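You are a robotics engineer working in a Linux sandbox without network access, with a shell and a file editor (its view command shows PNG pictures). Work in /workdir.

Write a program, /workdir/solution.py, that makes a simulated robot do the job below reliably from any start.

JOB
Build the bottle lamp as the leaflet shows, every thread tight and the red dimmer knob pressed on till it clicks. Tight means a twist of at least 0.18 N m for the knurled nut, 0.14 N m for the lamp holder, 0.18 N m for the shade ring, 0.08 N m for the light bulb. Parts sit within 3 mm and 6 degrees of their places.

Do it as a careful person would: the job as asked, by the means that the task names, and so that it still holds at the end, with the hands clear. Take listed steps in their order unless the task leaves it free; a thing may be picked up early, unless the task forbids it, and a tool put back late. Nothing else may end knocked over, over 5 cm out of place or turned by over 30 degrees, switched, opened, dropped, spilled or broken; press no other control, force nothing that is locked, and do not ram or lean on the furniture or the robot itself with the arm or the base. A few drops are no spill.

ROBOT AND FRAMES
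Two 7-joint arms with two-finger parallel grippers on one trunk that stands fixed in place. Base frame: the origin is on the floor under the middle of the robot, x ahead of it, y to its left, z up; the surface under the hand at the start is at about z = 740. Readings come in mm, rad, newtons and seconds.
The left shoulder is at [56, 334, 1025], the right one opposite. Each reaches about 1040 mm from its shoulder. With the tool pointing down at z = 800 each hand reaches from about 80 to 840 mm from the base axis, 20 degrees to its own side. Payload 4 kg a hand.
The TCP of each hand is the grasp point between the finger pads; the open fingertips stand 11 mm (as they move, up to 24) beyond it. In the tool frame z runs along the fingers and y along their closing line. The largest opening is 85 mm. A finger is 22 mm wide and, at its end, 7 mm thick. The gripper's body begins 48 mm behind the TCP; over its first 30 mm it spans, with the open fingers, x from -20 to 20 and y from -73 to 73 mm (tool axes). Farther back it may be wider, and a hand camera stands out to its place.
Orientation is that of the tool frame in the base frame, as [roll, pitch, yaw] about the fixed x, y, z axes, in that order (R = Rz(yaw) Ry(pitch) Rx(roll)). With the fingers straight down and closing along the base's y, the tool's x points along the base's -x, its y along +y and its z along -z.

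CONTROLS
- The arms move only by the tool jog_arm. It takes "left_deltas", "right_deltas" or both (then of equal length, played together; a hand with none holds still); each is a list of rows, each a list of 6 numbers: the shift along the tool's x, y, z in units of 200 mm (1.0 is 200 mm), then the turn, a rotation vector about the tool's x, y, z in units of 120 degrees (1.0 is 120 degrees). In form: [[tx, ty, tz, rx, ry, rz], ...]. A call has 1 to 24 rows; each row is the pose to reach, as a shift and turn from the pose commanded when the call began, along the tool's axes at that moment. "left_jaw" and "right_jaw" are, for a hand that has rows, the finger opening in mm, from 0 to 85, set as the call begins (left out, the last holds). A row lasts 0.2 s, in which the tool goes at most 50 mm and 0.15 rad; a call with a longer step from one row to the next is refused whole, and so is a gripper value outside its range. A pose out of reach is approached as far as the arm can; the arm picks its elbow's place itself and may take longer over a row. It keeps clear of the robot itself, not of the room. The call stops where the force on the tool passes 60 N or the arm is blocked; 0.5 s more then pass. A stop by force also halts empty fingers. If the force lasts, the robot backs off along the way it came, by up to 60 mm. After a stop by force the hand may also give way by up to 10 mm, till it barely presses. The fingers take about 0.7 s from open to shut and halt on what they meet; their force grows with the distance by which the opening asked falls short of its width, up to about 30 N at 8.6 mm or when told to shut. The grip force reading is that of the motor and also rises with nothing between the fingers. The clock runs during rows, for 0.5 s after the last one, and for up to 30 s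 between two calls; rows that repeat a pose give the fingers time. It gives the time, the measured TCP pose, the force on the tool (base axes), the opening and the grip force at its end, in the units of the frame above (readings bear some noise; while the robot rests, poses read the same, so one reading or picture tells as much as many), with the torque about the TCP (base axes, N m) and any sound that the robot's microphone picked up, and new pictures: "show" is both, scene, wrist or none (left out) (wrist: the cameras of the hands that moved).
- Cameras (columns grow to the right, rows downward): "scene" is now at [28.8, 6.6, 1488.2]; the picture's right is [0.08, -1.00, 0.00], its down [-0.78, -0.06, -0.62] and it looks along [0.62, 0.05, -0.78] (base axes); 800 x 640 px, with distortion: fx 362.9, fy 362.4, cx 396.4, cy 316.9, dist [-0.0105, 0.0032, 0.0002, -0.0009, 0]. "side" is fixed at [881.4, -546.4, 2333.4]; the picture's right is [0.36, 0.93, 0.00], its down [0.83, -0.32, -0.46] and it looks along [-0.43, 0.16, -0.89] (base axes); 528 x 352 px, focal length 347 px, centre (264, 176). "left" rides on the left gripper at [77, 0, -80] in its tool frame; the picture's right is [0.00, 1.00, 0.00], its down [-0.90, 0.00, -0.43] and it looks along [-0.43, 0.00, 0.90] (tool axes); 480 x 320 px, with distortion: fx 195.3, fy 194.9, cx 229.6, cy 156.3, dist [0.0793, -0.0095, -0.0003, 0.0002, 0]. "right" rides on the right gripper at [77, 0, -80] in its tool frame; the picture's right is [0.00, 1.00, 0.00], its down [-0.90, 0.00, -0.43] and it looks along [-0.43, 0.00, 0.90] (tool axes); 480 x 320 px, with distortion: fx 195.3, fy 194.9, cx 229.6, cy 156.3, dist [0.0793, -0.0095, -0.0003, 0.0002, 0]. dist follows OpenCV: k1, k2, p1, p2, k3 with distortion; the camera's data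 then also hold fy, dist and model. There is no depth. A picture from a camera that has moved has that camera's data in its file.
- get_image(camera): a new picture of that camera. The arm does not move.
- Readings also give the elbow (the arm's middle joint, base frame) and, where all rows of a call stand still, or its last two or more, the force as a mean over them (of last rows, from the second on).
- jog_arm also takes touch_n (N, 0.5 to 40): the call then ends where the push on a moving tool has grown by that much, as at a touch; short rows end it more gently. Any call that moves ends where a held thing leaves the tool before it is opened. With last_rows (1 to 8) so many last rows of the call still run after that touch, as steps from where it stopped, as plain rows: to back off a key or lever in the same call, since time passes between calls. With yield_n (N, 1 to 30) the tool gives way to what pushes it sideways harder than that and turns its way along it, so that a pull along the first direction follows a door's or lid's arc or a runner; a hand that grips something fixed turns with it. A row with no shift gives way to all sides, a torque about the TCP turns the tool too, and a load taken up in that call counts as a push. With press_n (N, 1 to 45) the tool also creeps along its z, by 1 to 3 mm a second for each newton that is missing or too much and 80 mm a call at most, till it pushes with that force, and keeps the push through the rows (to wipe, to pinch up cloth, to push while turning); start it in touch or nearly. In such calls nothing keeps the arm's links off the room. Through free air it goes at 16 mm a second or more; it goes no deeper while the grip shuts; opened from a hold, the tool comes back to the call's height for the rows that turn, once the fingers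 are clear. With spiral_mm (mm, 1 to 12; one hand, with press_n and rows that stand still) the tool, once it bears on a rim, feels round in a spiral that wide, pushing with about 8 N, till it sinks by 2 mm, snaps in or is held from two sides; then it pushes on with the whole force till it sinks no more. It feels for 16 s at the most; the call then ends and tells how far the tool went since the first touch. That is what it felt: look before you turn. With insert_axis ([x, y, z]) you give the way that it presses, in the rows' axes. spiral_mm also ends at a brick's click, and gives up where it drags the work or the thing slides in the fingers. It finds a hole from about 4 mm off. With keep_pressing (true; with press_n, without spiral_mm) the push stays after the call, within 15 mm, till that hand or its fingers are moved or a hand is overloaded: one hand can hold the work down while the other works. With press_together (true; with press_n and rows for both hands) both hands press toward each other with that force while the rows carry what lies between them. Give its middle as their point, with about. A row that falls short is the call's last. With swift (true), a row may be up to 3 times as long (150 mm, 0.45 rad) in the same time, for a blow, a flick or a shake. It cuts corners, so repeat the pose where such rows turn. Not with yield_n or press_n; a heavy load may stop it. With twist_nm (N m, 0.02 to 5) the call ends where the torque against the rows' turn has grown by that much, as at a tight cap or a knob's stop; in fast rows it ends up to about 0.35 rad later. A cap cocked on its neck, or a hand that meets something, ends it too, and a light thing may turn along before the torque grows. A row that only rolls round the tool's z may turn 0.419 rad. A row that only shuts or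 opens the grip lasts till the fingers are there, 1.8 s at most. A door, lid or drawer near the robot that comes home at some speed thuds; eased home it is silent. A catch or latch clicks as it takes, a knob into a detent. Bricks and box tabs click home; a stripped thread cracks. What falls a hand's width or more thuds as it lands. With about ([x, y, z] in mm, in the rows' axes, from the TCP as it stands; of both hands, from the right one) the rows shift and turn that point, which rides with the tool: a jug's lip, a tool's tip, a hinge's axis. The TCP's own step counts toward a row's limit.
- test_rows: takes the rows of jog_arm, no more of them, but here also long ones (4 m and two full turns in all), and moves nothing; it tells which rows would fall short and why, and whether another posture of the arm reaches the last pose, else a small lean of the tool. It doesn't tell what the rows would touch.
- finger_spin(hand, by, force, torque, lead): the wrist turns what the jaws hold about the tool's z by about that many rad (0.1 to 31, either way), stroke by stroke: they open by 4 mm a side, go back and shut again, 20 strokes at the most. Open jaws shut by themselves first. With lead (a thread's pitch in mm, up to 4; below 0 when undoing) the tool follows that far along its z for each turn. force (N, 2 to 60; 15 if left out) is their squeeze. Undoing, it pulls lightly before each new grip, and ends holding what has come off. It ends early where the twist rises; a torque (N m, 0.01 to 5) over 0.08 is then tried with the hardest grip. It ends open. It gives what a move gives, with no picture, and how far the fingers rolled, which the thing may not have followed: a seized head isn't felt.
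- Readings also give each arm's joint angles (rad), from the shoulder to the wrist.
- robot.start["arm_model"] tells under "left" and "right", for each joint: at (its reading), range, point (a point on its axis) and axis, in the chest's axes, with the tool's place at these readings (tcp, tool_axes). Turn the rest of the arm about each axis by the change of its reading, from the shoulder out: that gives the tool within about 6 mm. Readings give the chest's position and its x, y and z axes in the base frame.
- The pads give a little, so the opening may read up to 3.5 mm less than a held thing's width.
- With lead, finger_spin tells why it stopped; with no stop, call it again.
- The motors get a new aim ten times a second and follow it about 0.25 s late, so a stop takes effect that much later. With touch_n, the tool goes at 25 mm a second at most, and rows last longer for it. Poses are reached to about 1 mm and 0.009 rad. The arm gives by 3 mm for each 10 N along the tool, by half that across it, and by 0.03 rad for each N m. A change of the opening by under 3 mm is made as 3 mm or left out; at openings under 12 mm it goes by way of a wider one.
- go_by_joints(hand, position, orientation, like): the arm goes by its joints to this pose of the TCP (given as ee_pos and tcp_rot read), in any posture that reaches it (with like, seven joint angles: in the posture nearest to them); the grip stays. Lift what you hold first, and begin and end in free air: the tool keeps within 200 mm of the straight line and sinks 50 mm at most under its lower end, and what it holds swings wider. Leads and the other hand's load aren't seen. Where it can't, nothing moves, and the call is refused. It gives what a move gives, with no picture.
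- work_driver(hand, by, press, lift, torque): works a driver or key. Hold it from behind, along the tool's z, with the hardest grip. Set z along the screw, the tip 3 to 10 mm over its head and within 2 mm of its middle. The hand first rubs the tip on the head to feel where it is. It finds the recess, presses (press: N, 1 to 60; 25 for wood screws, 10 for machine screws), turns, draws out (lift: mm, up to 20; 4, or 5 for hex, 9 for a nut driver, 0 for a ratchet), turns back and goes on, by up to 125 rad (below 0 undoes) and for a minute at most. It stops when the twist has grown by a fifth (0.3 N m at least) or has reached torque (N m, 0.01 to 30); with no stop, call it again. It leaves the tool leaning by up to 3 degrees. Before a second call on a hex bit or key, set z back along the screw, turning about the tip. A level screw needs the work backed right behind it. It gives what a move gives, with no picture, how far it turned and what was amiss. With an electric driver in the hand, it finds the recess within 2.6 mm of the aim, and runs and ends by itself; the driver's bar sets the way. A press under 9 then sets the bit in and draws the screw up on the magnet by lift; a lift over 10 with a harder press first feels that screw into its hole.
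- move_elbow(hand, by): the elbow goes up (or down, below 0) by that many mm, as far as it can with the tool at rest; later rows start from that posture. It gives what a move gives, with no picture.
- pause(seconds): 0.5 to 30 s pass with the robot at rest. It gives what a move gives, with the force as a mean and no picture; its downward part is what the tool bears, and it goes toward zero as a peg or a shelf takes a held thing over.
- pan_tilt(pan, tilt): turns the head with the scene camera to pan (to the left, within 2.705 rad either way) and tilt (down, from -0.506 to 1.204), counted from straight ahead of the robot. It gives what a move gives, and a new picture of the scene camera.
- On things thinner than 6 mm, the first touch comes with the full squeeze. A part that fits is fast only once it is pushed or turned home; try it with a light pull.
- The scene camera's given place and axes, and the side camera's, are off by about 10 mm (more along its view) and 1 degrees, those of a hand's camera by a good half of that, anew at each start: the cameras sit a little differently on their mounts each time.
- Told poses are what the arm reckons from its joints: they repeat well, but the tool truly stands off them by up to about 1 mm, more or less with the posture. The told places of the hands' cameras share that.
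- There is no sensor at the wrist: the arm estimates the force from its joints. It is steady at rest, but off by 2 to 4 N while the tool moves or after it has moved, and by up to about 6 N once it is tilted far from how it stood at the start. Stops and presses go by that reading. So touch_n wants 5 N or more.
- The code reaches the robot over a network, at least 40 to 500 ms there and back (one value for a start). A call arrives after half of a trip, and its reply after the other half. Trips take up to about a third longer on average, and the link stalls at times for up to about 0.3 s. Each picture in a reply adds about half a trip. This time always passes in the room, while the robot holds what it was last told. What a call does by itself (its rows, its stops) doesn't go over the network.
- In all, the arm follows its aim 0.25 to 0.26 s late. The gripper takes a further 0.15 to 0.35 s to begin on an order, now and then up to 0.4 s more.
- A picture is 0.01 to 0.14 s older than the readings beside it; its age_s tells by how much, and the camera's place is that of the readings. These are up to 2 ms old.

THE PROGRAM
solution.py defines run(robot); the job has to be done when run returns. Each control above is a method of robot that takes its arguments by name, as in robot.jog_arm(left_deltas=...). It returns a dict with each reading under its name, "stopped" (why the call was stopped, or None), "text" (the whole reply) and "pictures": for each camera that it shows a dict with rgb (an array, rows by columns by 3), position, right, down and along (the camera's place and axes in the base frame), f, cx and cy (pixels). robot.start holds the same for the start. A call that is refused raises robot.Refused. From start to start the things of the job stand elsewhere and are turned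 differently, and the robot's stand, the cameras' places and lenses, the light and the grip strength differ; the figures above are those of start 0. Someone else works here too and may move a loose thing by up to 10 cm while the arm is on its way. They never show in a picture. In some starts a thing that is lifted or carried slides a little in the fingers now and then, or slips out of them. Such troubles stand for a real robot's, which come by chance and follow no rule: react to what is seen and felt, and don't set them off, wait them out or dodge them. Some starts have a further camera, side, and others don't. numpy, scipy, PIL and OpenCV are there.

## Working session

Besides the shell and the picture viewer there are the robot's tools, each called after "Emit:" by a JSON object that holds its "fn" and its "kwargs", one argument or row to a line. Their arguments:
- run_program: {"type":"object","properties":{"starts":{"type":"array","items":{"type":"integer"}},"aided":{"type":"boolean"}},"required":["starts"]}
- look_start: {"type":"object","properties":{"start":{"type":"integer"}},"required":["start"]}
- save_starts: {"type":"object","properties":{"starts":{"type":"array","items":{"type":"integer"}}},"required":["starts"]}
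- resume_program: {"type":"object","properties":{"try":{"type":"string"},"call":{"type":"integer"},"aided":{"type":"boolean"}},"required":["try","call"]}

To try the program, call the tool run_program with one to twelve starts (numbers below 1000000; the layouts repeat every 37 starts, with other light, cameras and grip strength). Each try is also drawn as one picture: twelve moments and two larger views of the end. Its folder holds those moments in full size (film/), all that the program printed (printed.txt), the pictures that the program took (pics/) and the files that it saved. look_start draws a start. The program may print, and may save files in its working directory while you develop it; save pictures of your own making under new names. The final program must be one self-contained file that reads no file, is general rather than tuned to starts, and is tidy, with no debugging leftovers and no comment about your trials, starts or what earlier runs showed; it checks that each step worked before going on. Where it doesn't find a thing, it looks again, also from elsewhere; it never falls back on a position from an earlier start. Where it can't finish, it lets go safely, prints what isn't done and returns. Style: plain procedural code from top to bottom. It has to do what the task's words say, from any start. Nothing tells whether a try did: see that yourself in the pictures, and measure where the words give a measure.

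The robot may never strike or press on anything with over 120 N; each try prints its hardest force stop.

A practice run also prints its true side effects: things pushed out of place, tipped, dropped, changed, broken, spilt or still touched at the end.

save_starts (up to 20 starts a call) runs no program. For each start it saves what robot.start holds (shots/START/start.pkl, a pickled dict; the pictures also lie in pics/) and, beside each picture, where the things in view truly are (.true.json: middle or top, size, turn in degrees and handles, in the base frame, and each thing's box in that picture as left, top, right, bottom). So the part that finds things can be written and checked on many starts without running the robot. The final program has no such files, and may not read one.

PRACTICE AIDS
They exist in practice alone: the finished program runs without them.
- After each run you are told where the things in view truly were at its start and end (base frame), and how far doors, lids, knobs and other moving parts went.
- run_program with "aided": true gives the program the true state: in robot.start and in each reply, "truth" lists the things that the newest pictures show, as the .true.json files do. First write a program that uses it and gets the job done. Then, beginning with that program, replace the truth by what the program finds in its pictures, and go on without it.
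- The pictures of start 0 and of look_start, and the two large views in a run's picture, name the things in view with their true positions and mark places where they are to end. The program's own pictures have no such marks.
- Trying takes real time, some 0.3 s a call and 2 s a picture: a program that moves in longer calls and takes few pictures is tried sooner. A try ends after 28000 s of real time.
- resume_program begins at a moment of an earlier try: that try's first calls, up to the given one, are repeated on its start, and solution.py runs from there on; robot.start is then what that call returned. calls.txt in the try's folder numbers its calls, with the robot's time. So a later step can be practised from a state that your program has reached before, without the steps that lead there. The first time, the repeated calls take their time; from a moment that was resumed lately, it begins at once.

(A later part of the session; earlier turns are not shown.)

View /workdir/tmp/a.png

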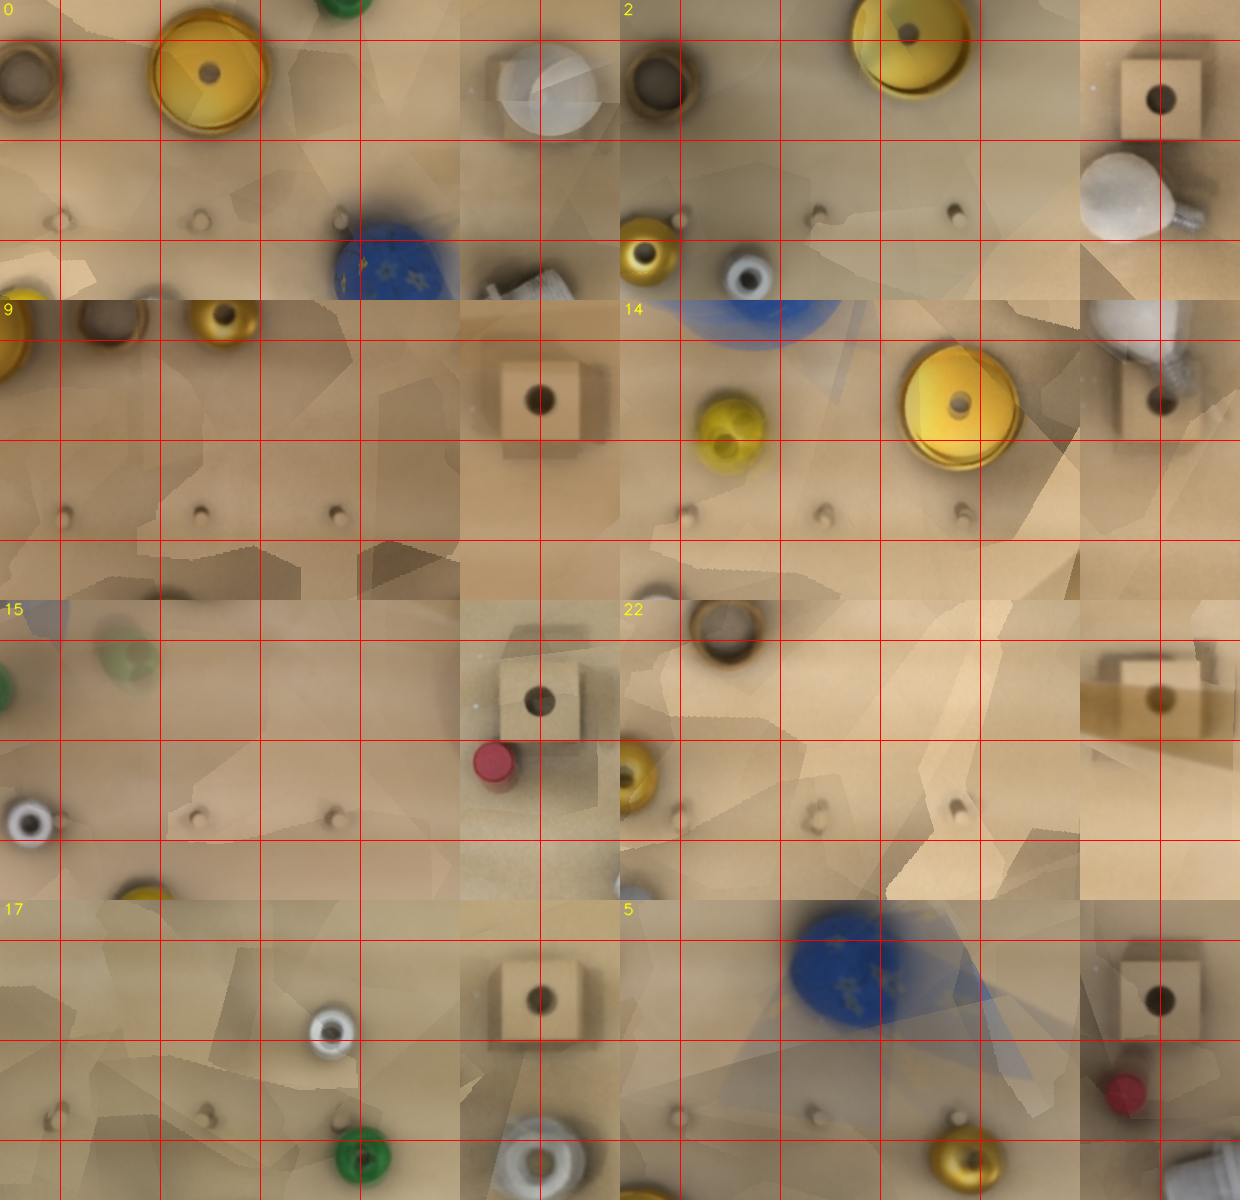

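View /workdir/tmp/b.png

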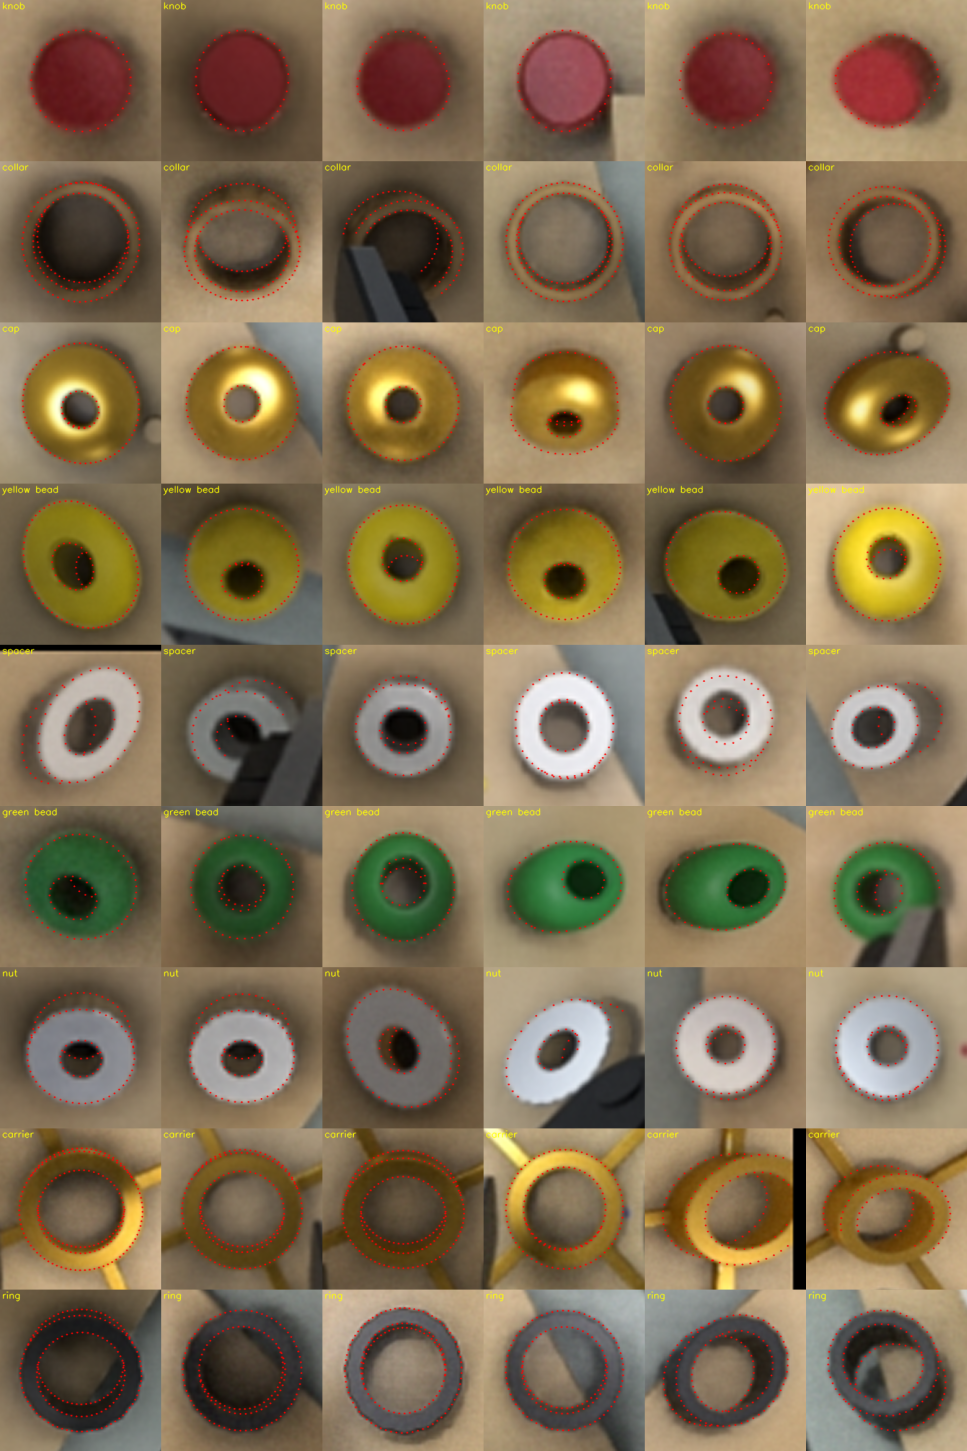

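```bash
cd /workdir && ls -la src dev tmp | head -100 && cat mk.sh && cat src/a_base.py src/b_motion.py
```

```text
dev:
total 96
drwxr-xr-x 2 agent agent 4096 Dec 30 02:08 .
drwxr-xr-x 9 agent agent 4096 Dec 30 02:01 ..
-rw-r--r-- 1 agent agent 4632 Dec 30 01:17 aid.py
-rw-r--r-- 1 agent agent 1679 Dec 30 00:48 arm0.py
-rw-r--r-- 1 agent agent  649 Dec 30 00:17 cam.py
-rw-r--r-- 1 agent agent  315 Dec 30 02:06 data.py
-rw-r--r-- 1 agent agent 2576 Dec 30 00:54 exp1.py
-rw-r--r-- 1 agent agent  344 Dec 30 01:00 exp2.py
-rw-r--r-- 1 agent agent 1415 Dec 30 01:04 exp3.py
-rw-r--r-- 1 agent agent  733 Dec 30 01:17 exp4.py
-rw-r--r-- 1 agent agent 7289 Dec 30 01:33 exp5.py
-rw-r--r-- 1 agent agent 2330 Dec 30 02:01 exp6.py
-rw-r--r-- 1 agent agent  868 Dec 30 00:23 kin.py
-rw-r--r-- 1 agent agent 2126 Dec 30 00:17 lib0.py
-rw-r--r-- 1 agent agent 5171 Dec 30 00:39 lib1.py
-rw-r--r-- 1 agent agent 1625 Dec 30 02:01 mock.py
-rw-r--r-- 1 agent agent  766 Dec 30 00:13 mont.py
-rw-r--r-- 1 agent agent  964 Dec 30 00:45 ortho.py
-rw-r--r-- 1 agent agent  783 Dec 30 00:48 test_kin.py
-rw-r--r-- 1 agent agent  199 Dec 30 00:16 truth.py
-rw-r--r-- 1 agent agent 1998 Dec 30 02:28 vis.py

src:
total 72
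drwxr-xr-x 2 agent agent  4096 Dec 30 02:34 .
drwxr-xr-x 9 agent agent  4096 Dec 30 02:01 ..
-rw-r--r-- 1 agent agent  1949 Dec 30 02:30 a_base.py
-rw-r--r-- 1 agent agent 16310 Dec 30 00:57 b_motion.py
-rw-r--r-- 1 agent agent  6111 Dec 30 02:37 c_shapes.py
-rw-r--r-- 1 agent agent 15215 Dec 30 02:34 d_vision.py
-rw-r--r-- 1 agent agent  6119 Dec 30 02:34 e_calib.py
-rw-r--r-- 1 agent agent  9580 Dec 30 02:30 f_find.py

tmp:
total 303144
drwxr-xr-x 2 agent agent      4096 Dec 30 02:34 .
drwxr-xr-x 9 agent agent      4096 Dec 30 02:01 ..
-rw-r--r-- 1 agent agent   1371220 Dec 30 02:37 a.png
-rw-r--r-- 1 agent agent   1703149 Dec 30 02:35 b.png
-rw-r--r-- 1 agent agent      1128 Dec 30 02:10 cal0.py
-rw-r--r-- 1 agent agent 306735381 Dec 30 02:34 cal1.pkl
-rw-r--r-- 1 agent agent      1818 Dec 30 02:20 cal1.py
-rw-r--r-- 1 agent agent      2197 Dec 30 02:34 cal2.py
-rw-r--r-- 1 agent agent       611 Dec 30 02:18 cal3.py
-rw-r--r-- 1 agent agent    447020 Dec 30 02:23 col.pkl
-rw-r--r-- 1 agent agent      2042 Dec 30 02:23 col.py
-rw-r--r-- 1 agent agent      1328 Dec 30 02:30 det.py
-rw-r--r-- 1 agent agent      1665 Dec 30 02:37 f.py
-rw-r--r-- 1 agent agent       832 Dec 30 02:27 lay.py
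-rw-r--r-- 1 agent agent       340 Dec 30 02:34 loops_override.py
-rw-r--r-- 1 agent agent       859 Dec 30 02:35 o1
-rw-r--r-- 1 agent agent       918 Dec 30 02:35 o2
-rw-r--r-- 1 agent agent       558 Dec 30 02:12 ov.py
-rw-r--r-- 1 agent agent      2484 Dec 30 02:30 parts0.pkl
-rw-r--r-- 1 agent agent      2484 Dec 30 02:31 parts14.pkl
-rw-r--r-- 1 agent agent      2484 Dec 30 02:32 parts15.pkl
-rw-r--r-- 1 agent agent      2484 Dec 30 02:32 parts17.pkl
-rw-r--r-- 1 agent agent      2484 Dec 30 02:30 parts2.pkl
-rw-r--r-- 1 agent agent      2484 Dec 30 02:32 parts22.pkl
-rw-r--r-- 1 agent agent      2484 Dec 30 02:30 parts25.pkl
-rw-r--r-- 1 agent agent      2484 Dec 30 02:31 parts28.pkl
-rw-r--r-- 1 agent agent      2484 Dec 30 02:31 parts30.pkl
-rw-r--r-- 1 agent agent      2484 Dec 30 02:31 parts33.pkl
-rw-r--r-- 1 agent agent      2484 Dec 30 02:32 parts5.pkl
-rw-r--r-- 1 agent agent      2484 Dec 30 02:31 parts9.pkl
-rw-r--r-- 1 agent agent      4544 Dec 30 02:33 prof.py
-rw-r--r-- 1 agent agent      2149 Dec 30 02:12 refcal.pkl
-rw-r--r-- 1 agent agent      2149 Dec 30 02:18 refcal2.pkl
-rw-r--r-- 1 agent agent      2725 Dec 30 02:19 refcal_cam.pkl
-rw-r--r-- 1 agent agent      2725 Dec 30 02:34 refcal_tool.pkl
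-rw-r--r-- 1 agent agent      7227 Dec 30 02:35 runcal.pkl
-rw-r--r-- 1 agent agent       569 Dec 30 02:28 runcal.py
-rw-r--r-- 1 agent agent       185 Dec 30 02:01 t.py
-rw-r--r-- 1 agent agent       583 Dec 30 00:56 t2.py
#!/bin/bash
cat src/a_base.py src/b_motion.py dev/arm0.py dev/aid.py "$@" > solution.py
"""Builds the bottle lamp of the leaflet with two arms and their hand cameras.

Lengths are in mm and angles in degrees unless a name says otherwise.
"""
import cv2
import numpy as np
from scipy.optimize import least_squares
from scipy.spatial.transform import Rotation

UP = np.array([0.0, 0.0, 1.0])
HANDS = ("left", "right")
TABLE_Z = 740.0
BOARD_Z = 749.0
FOOT_TOP = 777.0
ROD_TOP = 978.0

STATE = {}


class StepFailed(Exception):
    """A step did not work out; the caller may try it again."""


# ---------------------------------------------------------------- geometry

def unit(v):
    v = np.asarray(v, float)
    return v / np.maximum(np.linalg.norm(v, axis=-1, keepdims=True), 1e-12)


def wrap(angle):
    return (np.asarray(angle) + 180.0) % 360.0 - 180.0


def heading(v):
    return float(np.degrees(np.arctan2(v[1], v[0])))


def level(angle):
    return np.array([np.cos(np.radians(angle)), np.sin(np.radians(angle)), 0.0])


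def angle_between(a, b):
    return float(np.degrees(np.arccos(np.clip(unit(a) @ unit(b), -1, 1))))


def tool_rot(azimuth, tilt=0.0, roll=0.0):
    """Tool pointing down with its camera toward azimuth; tilt swings the fingers that way."""
    angles = np.stack(np.broadcast_arrays(azimuth, roll, -np.asarray(tilt, float)), -1)
    return Rotation.from_euler("ZXY", angles, degrees=True).as_matrix() @ np.diag([1.0, -1.0, -1.0])


def tool_angles(rot):
    """Azimuth, tilt and roll of a tool orientation."""
    azimuth, roll, pitch = Rotation.from_matrix(rot @ np.diag([1.0, -1.0, -1.0])).as_euler("ZXY", degrees=True)
    return np.array([azimuth, -pitch, roll])


def frame_along(axis):
    """The least rotation that takes the upward direction to axis."""
    cross = np.cross(UP, axis)
    if np.linalg.norm(cross) < 1e-9:
        return np.eye(3) if axis[2] > 0 else np.diag([1.0, -1.0, -1.0])
    return Rotation.from_rotvec(unit(cross) * np.arctan2(np.linalg.norm(cross), axis[2])).as_matrix()


# ---------------------------------------------------------------- the robot's calls

def call(control, **arguments):
    reply = getattr(STATE["robot"], control)(**arguments)
    if "left_ee_pos" in reply:
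        STATE["reply"] = reply
    return reply


def pose(hand):
    reply = STATE["reply"]
    return (np.array(reply[hand + "_ee_pos"], float),
            Rotation.from_euler("xyz", reply[hand + "_tcp_rot"]).as_matrix())


def opening(hand):
    return float(STATE["reply"][hand + "_grip_width"])


def force(hand):
    return np.array(STATE["reply"][hand + "_contact_force"], float)


def jog(hand, poses, jaw=None, **options):
    """Plays up to 24 poses, each a position and an orientation, in one call."""
    origin, axes = STATE["aim"].get(hand) or pose(hand)
    rows = [np.r_[axes.T @ (p - origin) / 200.0,
                  Rotation.from_matrix(axes.T @ r).as_rotvec() / np.radians(120)].tolist() for p, r in poses]
    options[hand + "_deltas"] = rows
    if jaw is not None:
        options[hand + "_jaw"] = float(np.clip(jaw, 0, 85))
    reply = call("jog_arm", **options)
    position, rot = pose(hand)
    arrived = (np.linalg.norm(position - poses[-1][0]) < 2.5 and not reply["stopped"] and "press_n" not in options
               and Rotation.from_matrix(rot.T @ poses[-1][1]).magnitude() < 0.025)
    STATE["aim"][hand] = poses[-1] if arrived else None
    return arrived


def aim(hand):
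    """The pose that the hand was last told to hold."""
    return STATE["aim"].get(hand) or pose(hand)


def line(start, end, step=45.0, turn=7.5):
    """Evenly spaced poses after start up to end."""
    rotvec = Rotation.from_matrix(start[1].T @ end[1]).as_rotvec()
    count = max(1, int(np.ceil(max(np.linalg.norm(end[0] - start[0]) / step, np.degrees(np.linalg.norm(rotvec)) / turn))))
    return [(start[0] + (end[0] - start[0]) * s, start[1] @ Rotation.from_rotvec(rotvec * s).as_matrix())
            for s in np.arange(1, count + 1) / count]


def play(hand, poses, jaw=None, **options):
    """Plays any number of poses; tells whether the hand got to the last one."""
    for first in range(0, len(poses), 24):
        if not jog(hand, poses[first:first + 24], jaw, **options):
            gap = np.linalg.norm(pose(hand)[0] - poses[first:first + 24][-1][0])
            if STATE["reply"]["stopped"] or gap > 8 or first + 24 >= len(poses):
                return False
        jaw = None
    return True


def move(hand, position, rot=None, jaw=None, step=45.0, **options):
    start = aim(hand)
    end = (np.asarray(position, float), start[1] if rot is None else rot)
    return play(hand, line(start, end, step), jaw, **options)


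def shift(hand, by, **options):
    return move(hand, aim(hand)[0] + np.asarray(by, float), **options)


def set_jaw(hand, width):
    jog(hand, [aim(hand)], width)
    return opening(hand)


# ---------------------------------------------------------------- reach

def arm_model(start, hand):
    model = start["arm_model"][hand]
    chest, axes = np.array(start["chest position"]), np.array(start["chest axes"]).T
    points = np.array(model["point"]) @ axes.T + chest
    tcp = axes @ np.array(model["tcp"]) + chest
    return {"at": np.array(model["at"]), "range": np.array(model["range"]), "points": points, "tcp": tcp,
            "axes": unit(np.array(model["axis"]) @ axes.T),
            "rot": Rotation.from_matrix(axes @ np.array(model["tool_axes"]).T).as_matrix(),
            "shoulder": np.array([points[0, 0], points[0, 1], points[1, 2]]),
            "upper": np.linalg.norm(points[3] - points[1]), "fore": np.linalg.norm(points[5] - points[3]),
            "wrist": np.linalg.norm(tcp - points[5])}


def forward(hand, joints):
    """Tool positions and orientations for rows of joint angles (rad)."""
    arm = STATE["arms"][hand]
    rots, offsets = np.tile(np.eye(3), (len(joints), 1, 1)), np.zeros((len(joints), 3))
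    for point, axis, angles in zip(arm["points"], arm["axes"], (joints - arm["at"]).T):
        turns = Rotation.from_rotvec(axis * angles[:, None]).as_matrix()
        offsets = offsets + (rots @ (point - turns @ point)[..., None])[..., 0]
        rots = rots @ turns
    return rots @ arm["tcp"] + offsets, rots @ arm["rot"]


def elbow_up(hand, positions, rots, flip=1):
    """Elbows, wrists and joint angles (rad) with the elbow at its highest; flip is the sign of joint 6."""
    arm = STATE["arms"][hand]
    wrists = positions - arm["wrist"] * rots[:, :, 2]
    out = wrists - arm["shoulder"]
    span, flat = np.linalg.norm(out, axis=1), np.hypot(out[:, 0], out[:, 1])
    upper, fore = arm["upper"], arm["fore"]
    bend = np.arccos(np.clip((span ** 2 - upper ** 2 - fore ** 2) / (2 * upper * fore), -1, 1))
    lean = np.arctan2(flat, out[:, 2]) - np.arctan2(fore * np.sin(bend), upper + fore * np.cos(bend))
    swing = np.arctan2(out[:, 1], out[:, 0])
    ahead = np.stack([np.cos(swing), np.sin(swing), 0 * swing], 1)
    elbows = arm["shoulder"] + upper * (ahead * np.sin(lean)[:, None] + UP * np.cos(lean)[:, None])
    forearm = Rotation.from_euler("ZY", np.stack([swing, lean + bend], 1)).as_matrix()
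    local = forearm.transpose(0, 2, 1) @ rots @ np.diag([-1.0, -1.0, 1.0])
    pitch = flip * np.arccos(np.clip(local[:, 2, 2], -1, 1))
    twist = np.arctan2(flip * local[:, 1, 2], flip * local[:, 0, 2])
    spin = np.arctan2(flip * local[:, 2, 1], -flip * local[:, 2, 0])
    mirror = 1.0 if hand == "left" else -1.0
    return elbows, wrists, np.stack([-mirror * swing, lean, 0 * lean, bend, mirror * twist, pitch, mirror * spin], 1)


def reach_margin(hand, positions, rots, flip):
    """How far (about rad) each pose stays inside the comfortable joint ranges; below 0 it is not used."""
    _, wrists, joints = elbow_up(hand, positions, rots, flip)
    arm = STATE["arms"][hand]
    span = np.linalg.norm(wrists - arm["shoulder"], axis=1)
    inward = wrists[:, 1] * (-1.0 if hand == "left" else 1.0)
    return np.min([(arm["upper"] + arm["fore"] - 12 - span) / 80, 2.42 - joints[:, 3], 1.95 - np.abs(joints[:, 5]),
                   np.abs(joints[:, 5]) - 0.15, 2.75 - np.abs(joints[:, 6]), 2.5 - np.abs(joints[:, 4]),
                   2.0 - np.abs(joints[:, 0]), joints[:, 1] + 0.7,
                   (np.hypot(wrists[:, 0], wrists[:, 1]) - 230) / 100, (230 - inward) / 100], axis=0)


def stroke_margin(hand, positions, rots, offsets):
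    """For each pose, the reach margin in which the hand also gets to all these offsets from it."""
    return np.max([np.min([reach_margin(hand, positions + offset, rots, flip) for offset in offsets], axis=0)
                   for flip in (1, -1)], axis=0)


def joints_now(hand):
    return np.array(STATE["reply"][hand + "_joint angles"], float)


def go_by_joints(hand, position, rot, flip=1):
    STATE["aim"][hand] = None
    try:
        call("go_by_joints", hand=hand, position=position.tolist(),
             orientation=Rotation.from_matrix(rot).as_euler("xyz").tolist(),
             like=elbow_up(hand, position[None], rot[None], flip)[2][0].tolist())
    except STATE["robot"].Refused:
        return False
    return np.linalg.norm(pose(hand)[0] - position) < 5


# ---------------------------------------------------------------- clearance

def fingertip(width):
    """How far the fingertips stand beyond the TCP at this opening."""
    return 24.0 - 57.15 + np.sqrt(57.15 ** 2 - (width / 2 - 5.5) ** 2)


def hand_spheres(width):
    """Spheres (x, y, z, radius in the tool frame) that stand for the hand; the first 24 are its fingers."""
    half, tip = width / 2, fingertip(width)
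    fingers = [(x, side * (half + out), tip - back, radius) for side in (-1, 1)
               for out, back, radius, xs in ((3.7, 3.5, 3.7, (-7.3, 0, 7.3)), (7, 12, 7, (-4.5, 0, 4.5)),
                                             (7, 22, 7.5, (-4.5, 0, 4.5)), (9, 33, 9, (-5, 0, 5))) for x in xs]
    links = [(x, side * y, z, radius) for side in (-1, 1) for x in (-6, 6)
             for y, z, radius in ((half + 14, tip - 47, 13), (half / 2 + 34, tip - 62, 14),
                                  (half / 4 + 48, -60, 15), (half / 2 + 15, -55, 14))]
    body = [(0, y, -68, 20) for y in (-30, 0, 30)] + [(0, 0, -122, 42)] + [(0, 0, z, 47) for z in (-165, -210, -260, -309)]
    box = [(-47, y, z, 12) for y in (-13, 13) for z in (-91, -112)] + [(-54, y, -85, 4) for y in (-18, 0, 18)]
    camera = [(80, y, -100, 21) for y in (-6, 6)] + [(52, 0, -115, 10)] + [(62, y, -156, 22) for y in (-28, 0, 28)]
    return np.array(fingers + links + body + box + camera, float)


def floor_height(points):
    """Height of the board or the table under these points."""
    board = STATE["board"]
    local = np.abs((np.asarray(points)[..., :2] - board["centre"]) @ board["axes"])
    return np.where((local <= board["half"]).all(-1), BOARD_Z, TABLE_Z)


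def clearance(hand, positions, rots, width, posts, load=None, fingers_on_floor=False):
    """Least gap of hand, load and forearm to the posts (x, y, radius, bottom, top) and the furniture."""
    spheres = hand_spheres(width)
    if load is not None:
        spheres = np.vstack([spheres, load])
    centres = positions[:, None] + spheres[:, :3] @ rots.transpose(0, 2, 1)
    elbows, wrists, _ = elbow_up(hand, positions, rots)
    forearm = wrists[:, None] + (elbows - wrists)[:, None] * np.array([0.2, 0.4, 0.6, 0.8, 1.0])[:, None]
    centres = np.concatenate([centres, forearm], 1).astype(np.float32)
    radii = np.r_[spheres[:, 3], [62.0] * 5].astype(np.float32)
    board = STATE["board"]
    local = (centres[..., :2] - board["centre"]) @ board["axes"]
    height = centres[..., 2]
    floor = height - floor_height(centres)
    if fingers_on_floor:
        floor[:, :24] += 30
    cloths = np.maximum(np.maximum(board["half"][1] + 50 - np.abs(local[..., 1]), -20 - local[..., 0]), height - 800)
    leaflet = np.maximum(0.866 * (STATE["leaflet"] - local[..., 0]) + 0.5 * (height - TABLE_Z), height - 1012)
    leaflet = np.maximum(leaflet, -230 - local[..., 1])
    gap = np.minimum(np.minimum(floor, cloths), leaflet)
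    for x, y, radius, bottom, top in posts:
        across = np.hypot(centres[..., 0] - x, centres[..., 1] - y) - radius
        along = np.maximum(height - top, bottom - height)
        gap = np.minimum(gap, np.hypot(np.maximum(across, 0), np.maximum(along, 0)) + np.minimum(np.maximum(across, along), 0))
    return (gap - radii).min(1)


# ---------------------------------------------------------------- travel

def stacked(poses):
    return np.array([p for p, _ in poses]), np.array([r for _, r in poses])


def joint_line(hand, start, end, flips):
    """Closely spaced poses of the tool as the joints go evenly from one pose to the other."""
    joints = [elbow_up(hand, p[None], r[None], flip)[2][0] for (p, r), flip in zip((start, end), flips)]
    share = np.linspace(0, 1, 8 + int(25 * np.abs(joints[1] - joints[0]).max()))[:, None]
    positions, rots = forward(hand, joints[0] + share * (joints[1] - joints[0]))
    positions += (start[0] - positions[0]) * (1 - share) + (end[0] - positions[-1]) * share
    return list(zip(positions[1:-1], rots[1:-1])) + [end]


def thin_out(start, poses):
    """Poses along the same path, as far apart as rows may be."""
    positions, rots = stacked([start] + poses)
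    turns = Rotation.from_matrix(rots[:-1].transpose(0, 2, 1) @ rots[1:]).as_rotvec()
    steps = np.maximum(np.linalg.norm(np.diff(positions, axis=0), axis=1) / 46, np.linalg.norm(turns, axis=1) / 0.138)
    way = np.r_[0, np.cumsum(steps + 1e-9)]
    rows = []
    for mark in np.linspace(0, way[-1], int(np.ceil(way[-1])) + 1)[1:-1]:
        k = np.searchsorted(way, mark) - 1
        share = (mark - way[k]) / (way[k + 1] - way[k])
        rows.append((positions[k] + share * (positions[k + 1] - positions[k]),
                     rots[k] @ Rotation.from_rotvec(share * turns[k]).as_matrix()))
    return rows + [poses[-1]]


def plan_path(hand, goal, flips, width, posts, load):
    """A short path in three legs (up, across, down) that is in reach and keeps clear of things."""
    start = aim(hand)
    shoulder = STATE["arms"][hand]["shoulder"]
    ends = clearance(hand, *stacked([start, goal]), width, posts, load)

    def risk(poses):
        positions, rots = stacked(poses)
        gaps = clearance(hand, positions, rots, width, posts, load)
        usual = np.minimum(ends[0] - 2 + 0.15 * np.linalg.norm(positions - start[0], axis=1),
                           ends[1] - 2 + 0.15 * np.linalg.norm(positions - goal[0], axis=1))
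        if (gaps < np.minimum(usual - 2, 5.0)).any():
            return np.inf
        return 25.0 * max(0.0, (np.minimum(usual, 24.0) - gaps).max())

    def legs(end, flip):
        inward = unit((shoulder - end[0]) * [1, 1, 0])
        back = unit(-end[1][:, 2] * [1, 1, 0])
        lowest = min(0.0, reach_margin(hand, *stacked([end]), flip)[0]) - 0.05
        found = [(0.0, [end])]
        for rise in (50, 110, 180, 260, 340, 420):
            for aside in (0 * UP, 70 * back, 100 * inward, 200 * inward, -100 * inward):
                knee, top = (end[0] + min(rise, 50) * UP, end[1]), (end[0] + rise * UP + aside, end[1])
                poses = [end] + line(end, knee, 12.0) + line(knee, top, 12.0)
                if top[0][2] < 1260 and reach_margin(hand, *stacked(poses), flip).min() > lowest:
                    found.append((rise + np.linalg.norm(aside) + risk(poses), poses))
        return [leg for leg in found if np.isfinite(leg[0])]

    ups, downs = legs(start, flips[0]), legs(goal, flips[1])
    routes = sorted(((a + b + np.linalg.norm(up[-1][0] - down[-1][0]), up, down) for a, up in ups for b, down in downs),
                    key=lambda route: route[0])
    best, best_cost = None, np.inf
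    for cost, up, down in routes[:40] + routes[40::max(1, len(routes) // 120)]:
        if cost >= best_cost:
            break
        across = joint_line(hand, up[-1], down[-1], flips)
        cost += risk(across[::2] + across[-1:])
        if cost < best_cost:
            best, best_cost = (up, across, down[::-1]), cost
    return best


def raise_elbow(hand):
    lack = elbow_up(hand, *stacked([pose(hand)]))[0][0, 2] - STATE["reply"][hand + "_elbow"][2]
    if lack > 25:
        STATE["aim"][hand] = None
        call("move_elbow", hand=hand, by=float(lack + 20))


def travel(hand, position, rot, jaw=None, onward=(), skip=()):
    """Takes the hand to a pose along a clear path, in a posture that can go on by the onward offsets."""
    goal = (np.asarray(position, float), rot)
    make_way(hand)
    STATE["parked"][hand] = False
    positions = goal[0] + np.array([0 * UP, *onward])
    margins = {flip: reach_margin(hand, positions, np.array([rot] * len(positions)), flip).min() for flip in (1, -1)}
    for attempt in range(3):
        flip = 1 if joints_now(hand)[5] >= 0 else -1
        flips = (flip, flip if margins[flip] > min(0.1, margins[-flip]) else -flip)
        route = plan_path(hand, goal, flips, max(opening(hand), jaw or 0), obstacles(skip), load_spheres(hand))
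        if route is None:
            raise StepFailed("no clear way for the %s hand" % hand)
        up, across, down = route
        if flips[0] != flips[1] or attempt:
            if len(up) > 1 or jaw is not None:
                play(hand, thin_out(up[0], up), jaw)
            if not go_by_joints(hand, *across[-1], flips[1]):
                play(hand, thin_out(aim(hand), across))
            arrived = play(hand, thin_out(aim(hand), down))
        else:
            arrived = play(hand, thin_out(up[0], up + across + down), jaw)
        if STATE["reply"]["stopped"]:
            raise StepFailed("the %s hand was stopped on its way" % hand)
        if arrived or np.linalg.norm(pose(hand)[0] - goal[0]) < 4:
            raise_elbow(hand)
            return
    raise StepFailed("the %s hand does not get to its pose" % hand)


def rest_pose(hand):
    side = 1.0 if hand == "left" else -1.0
    return np.array([370.0, side * 500.0, 1030.0]), tool_rot(0.0)


def park(hand):
    if not STATE["parked"][hand]:
        other = HANDS[1 - HANDS.index(hand)]
        was, STATE["parked"][other] = STATE["parked"][other], True
        travel(hand, *rest_pose(hand))
        STATE["parked"].update({hand: True, other: was})


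def make_way(hand):
    park(HANDS[1 - HANDS.index(hand)])
```

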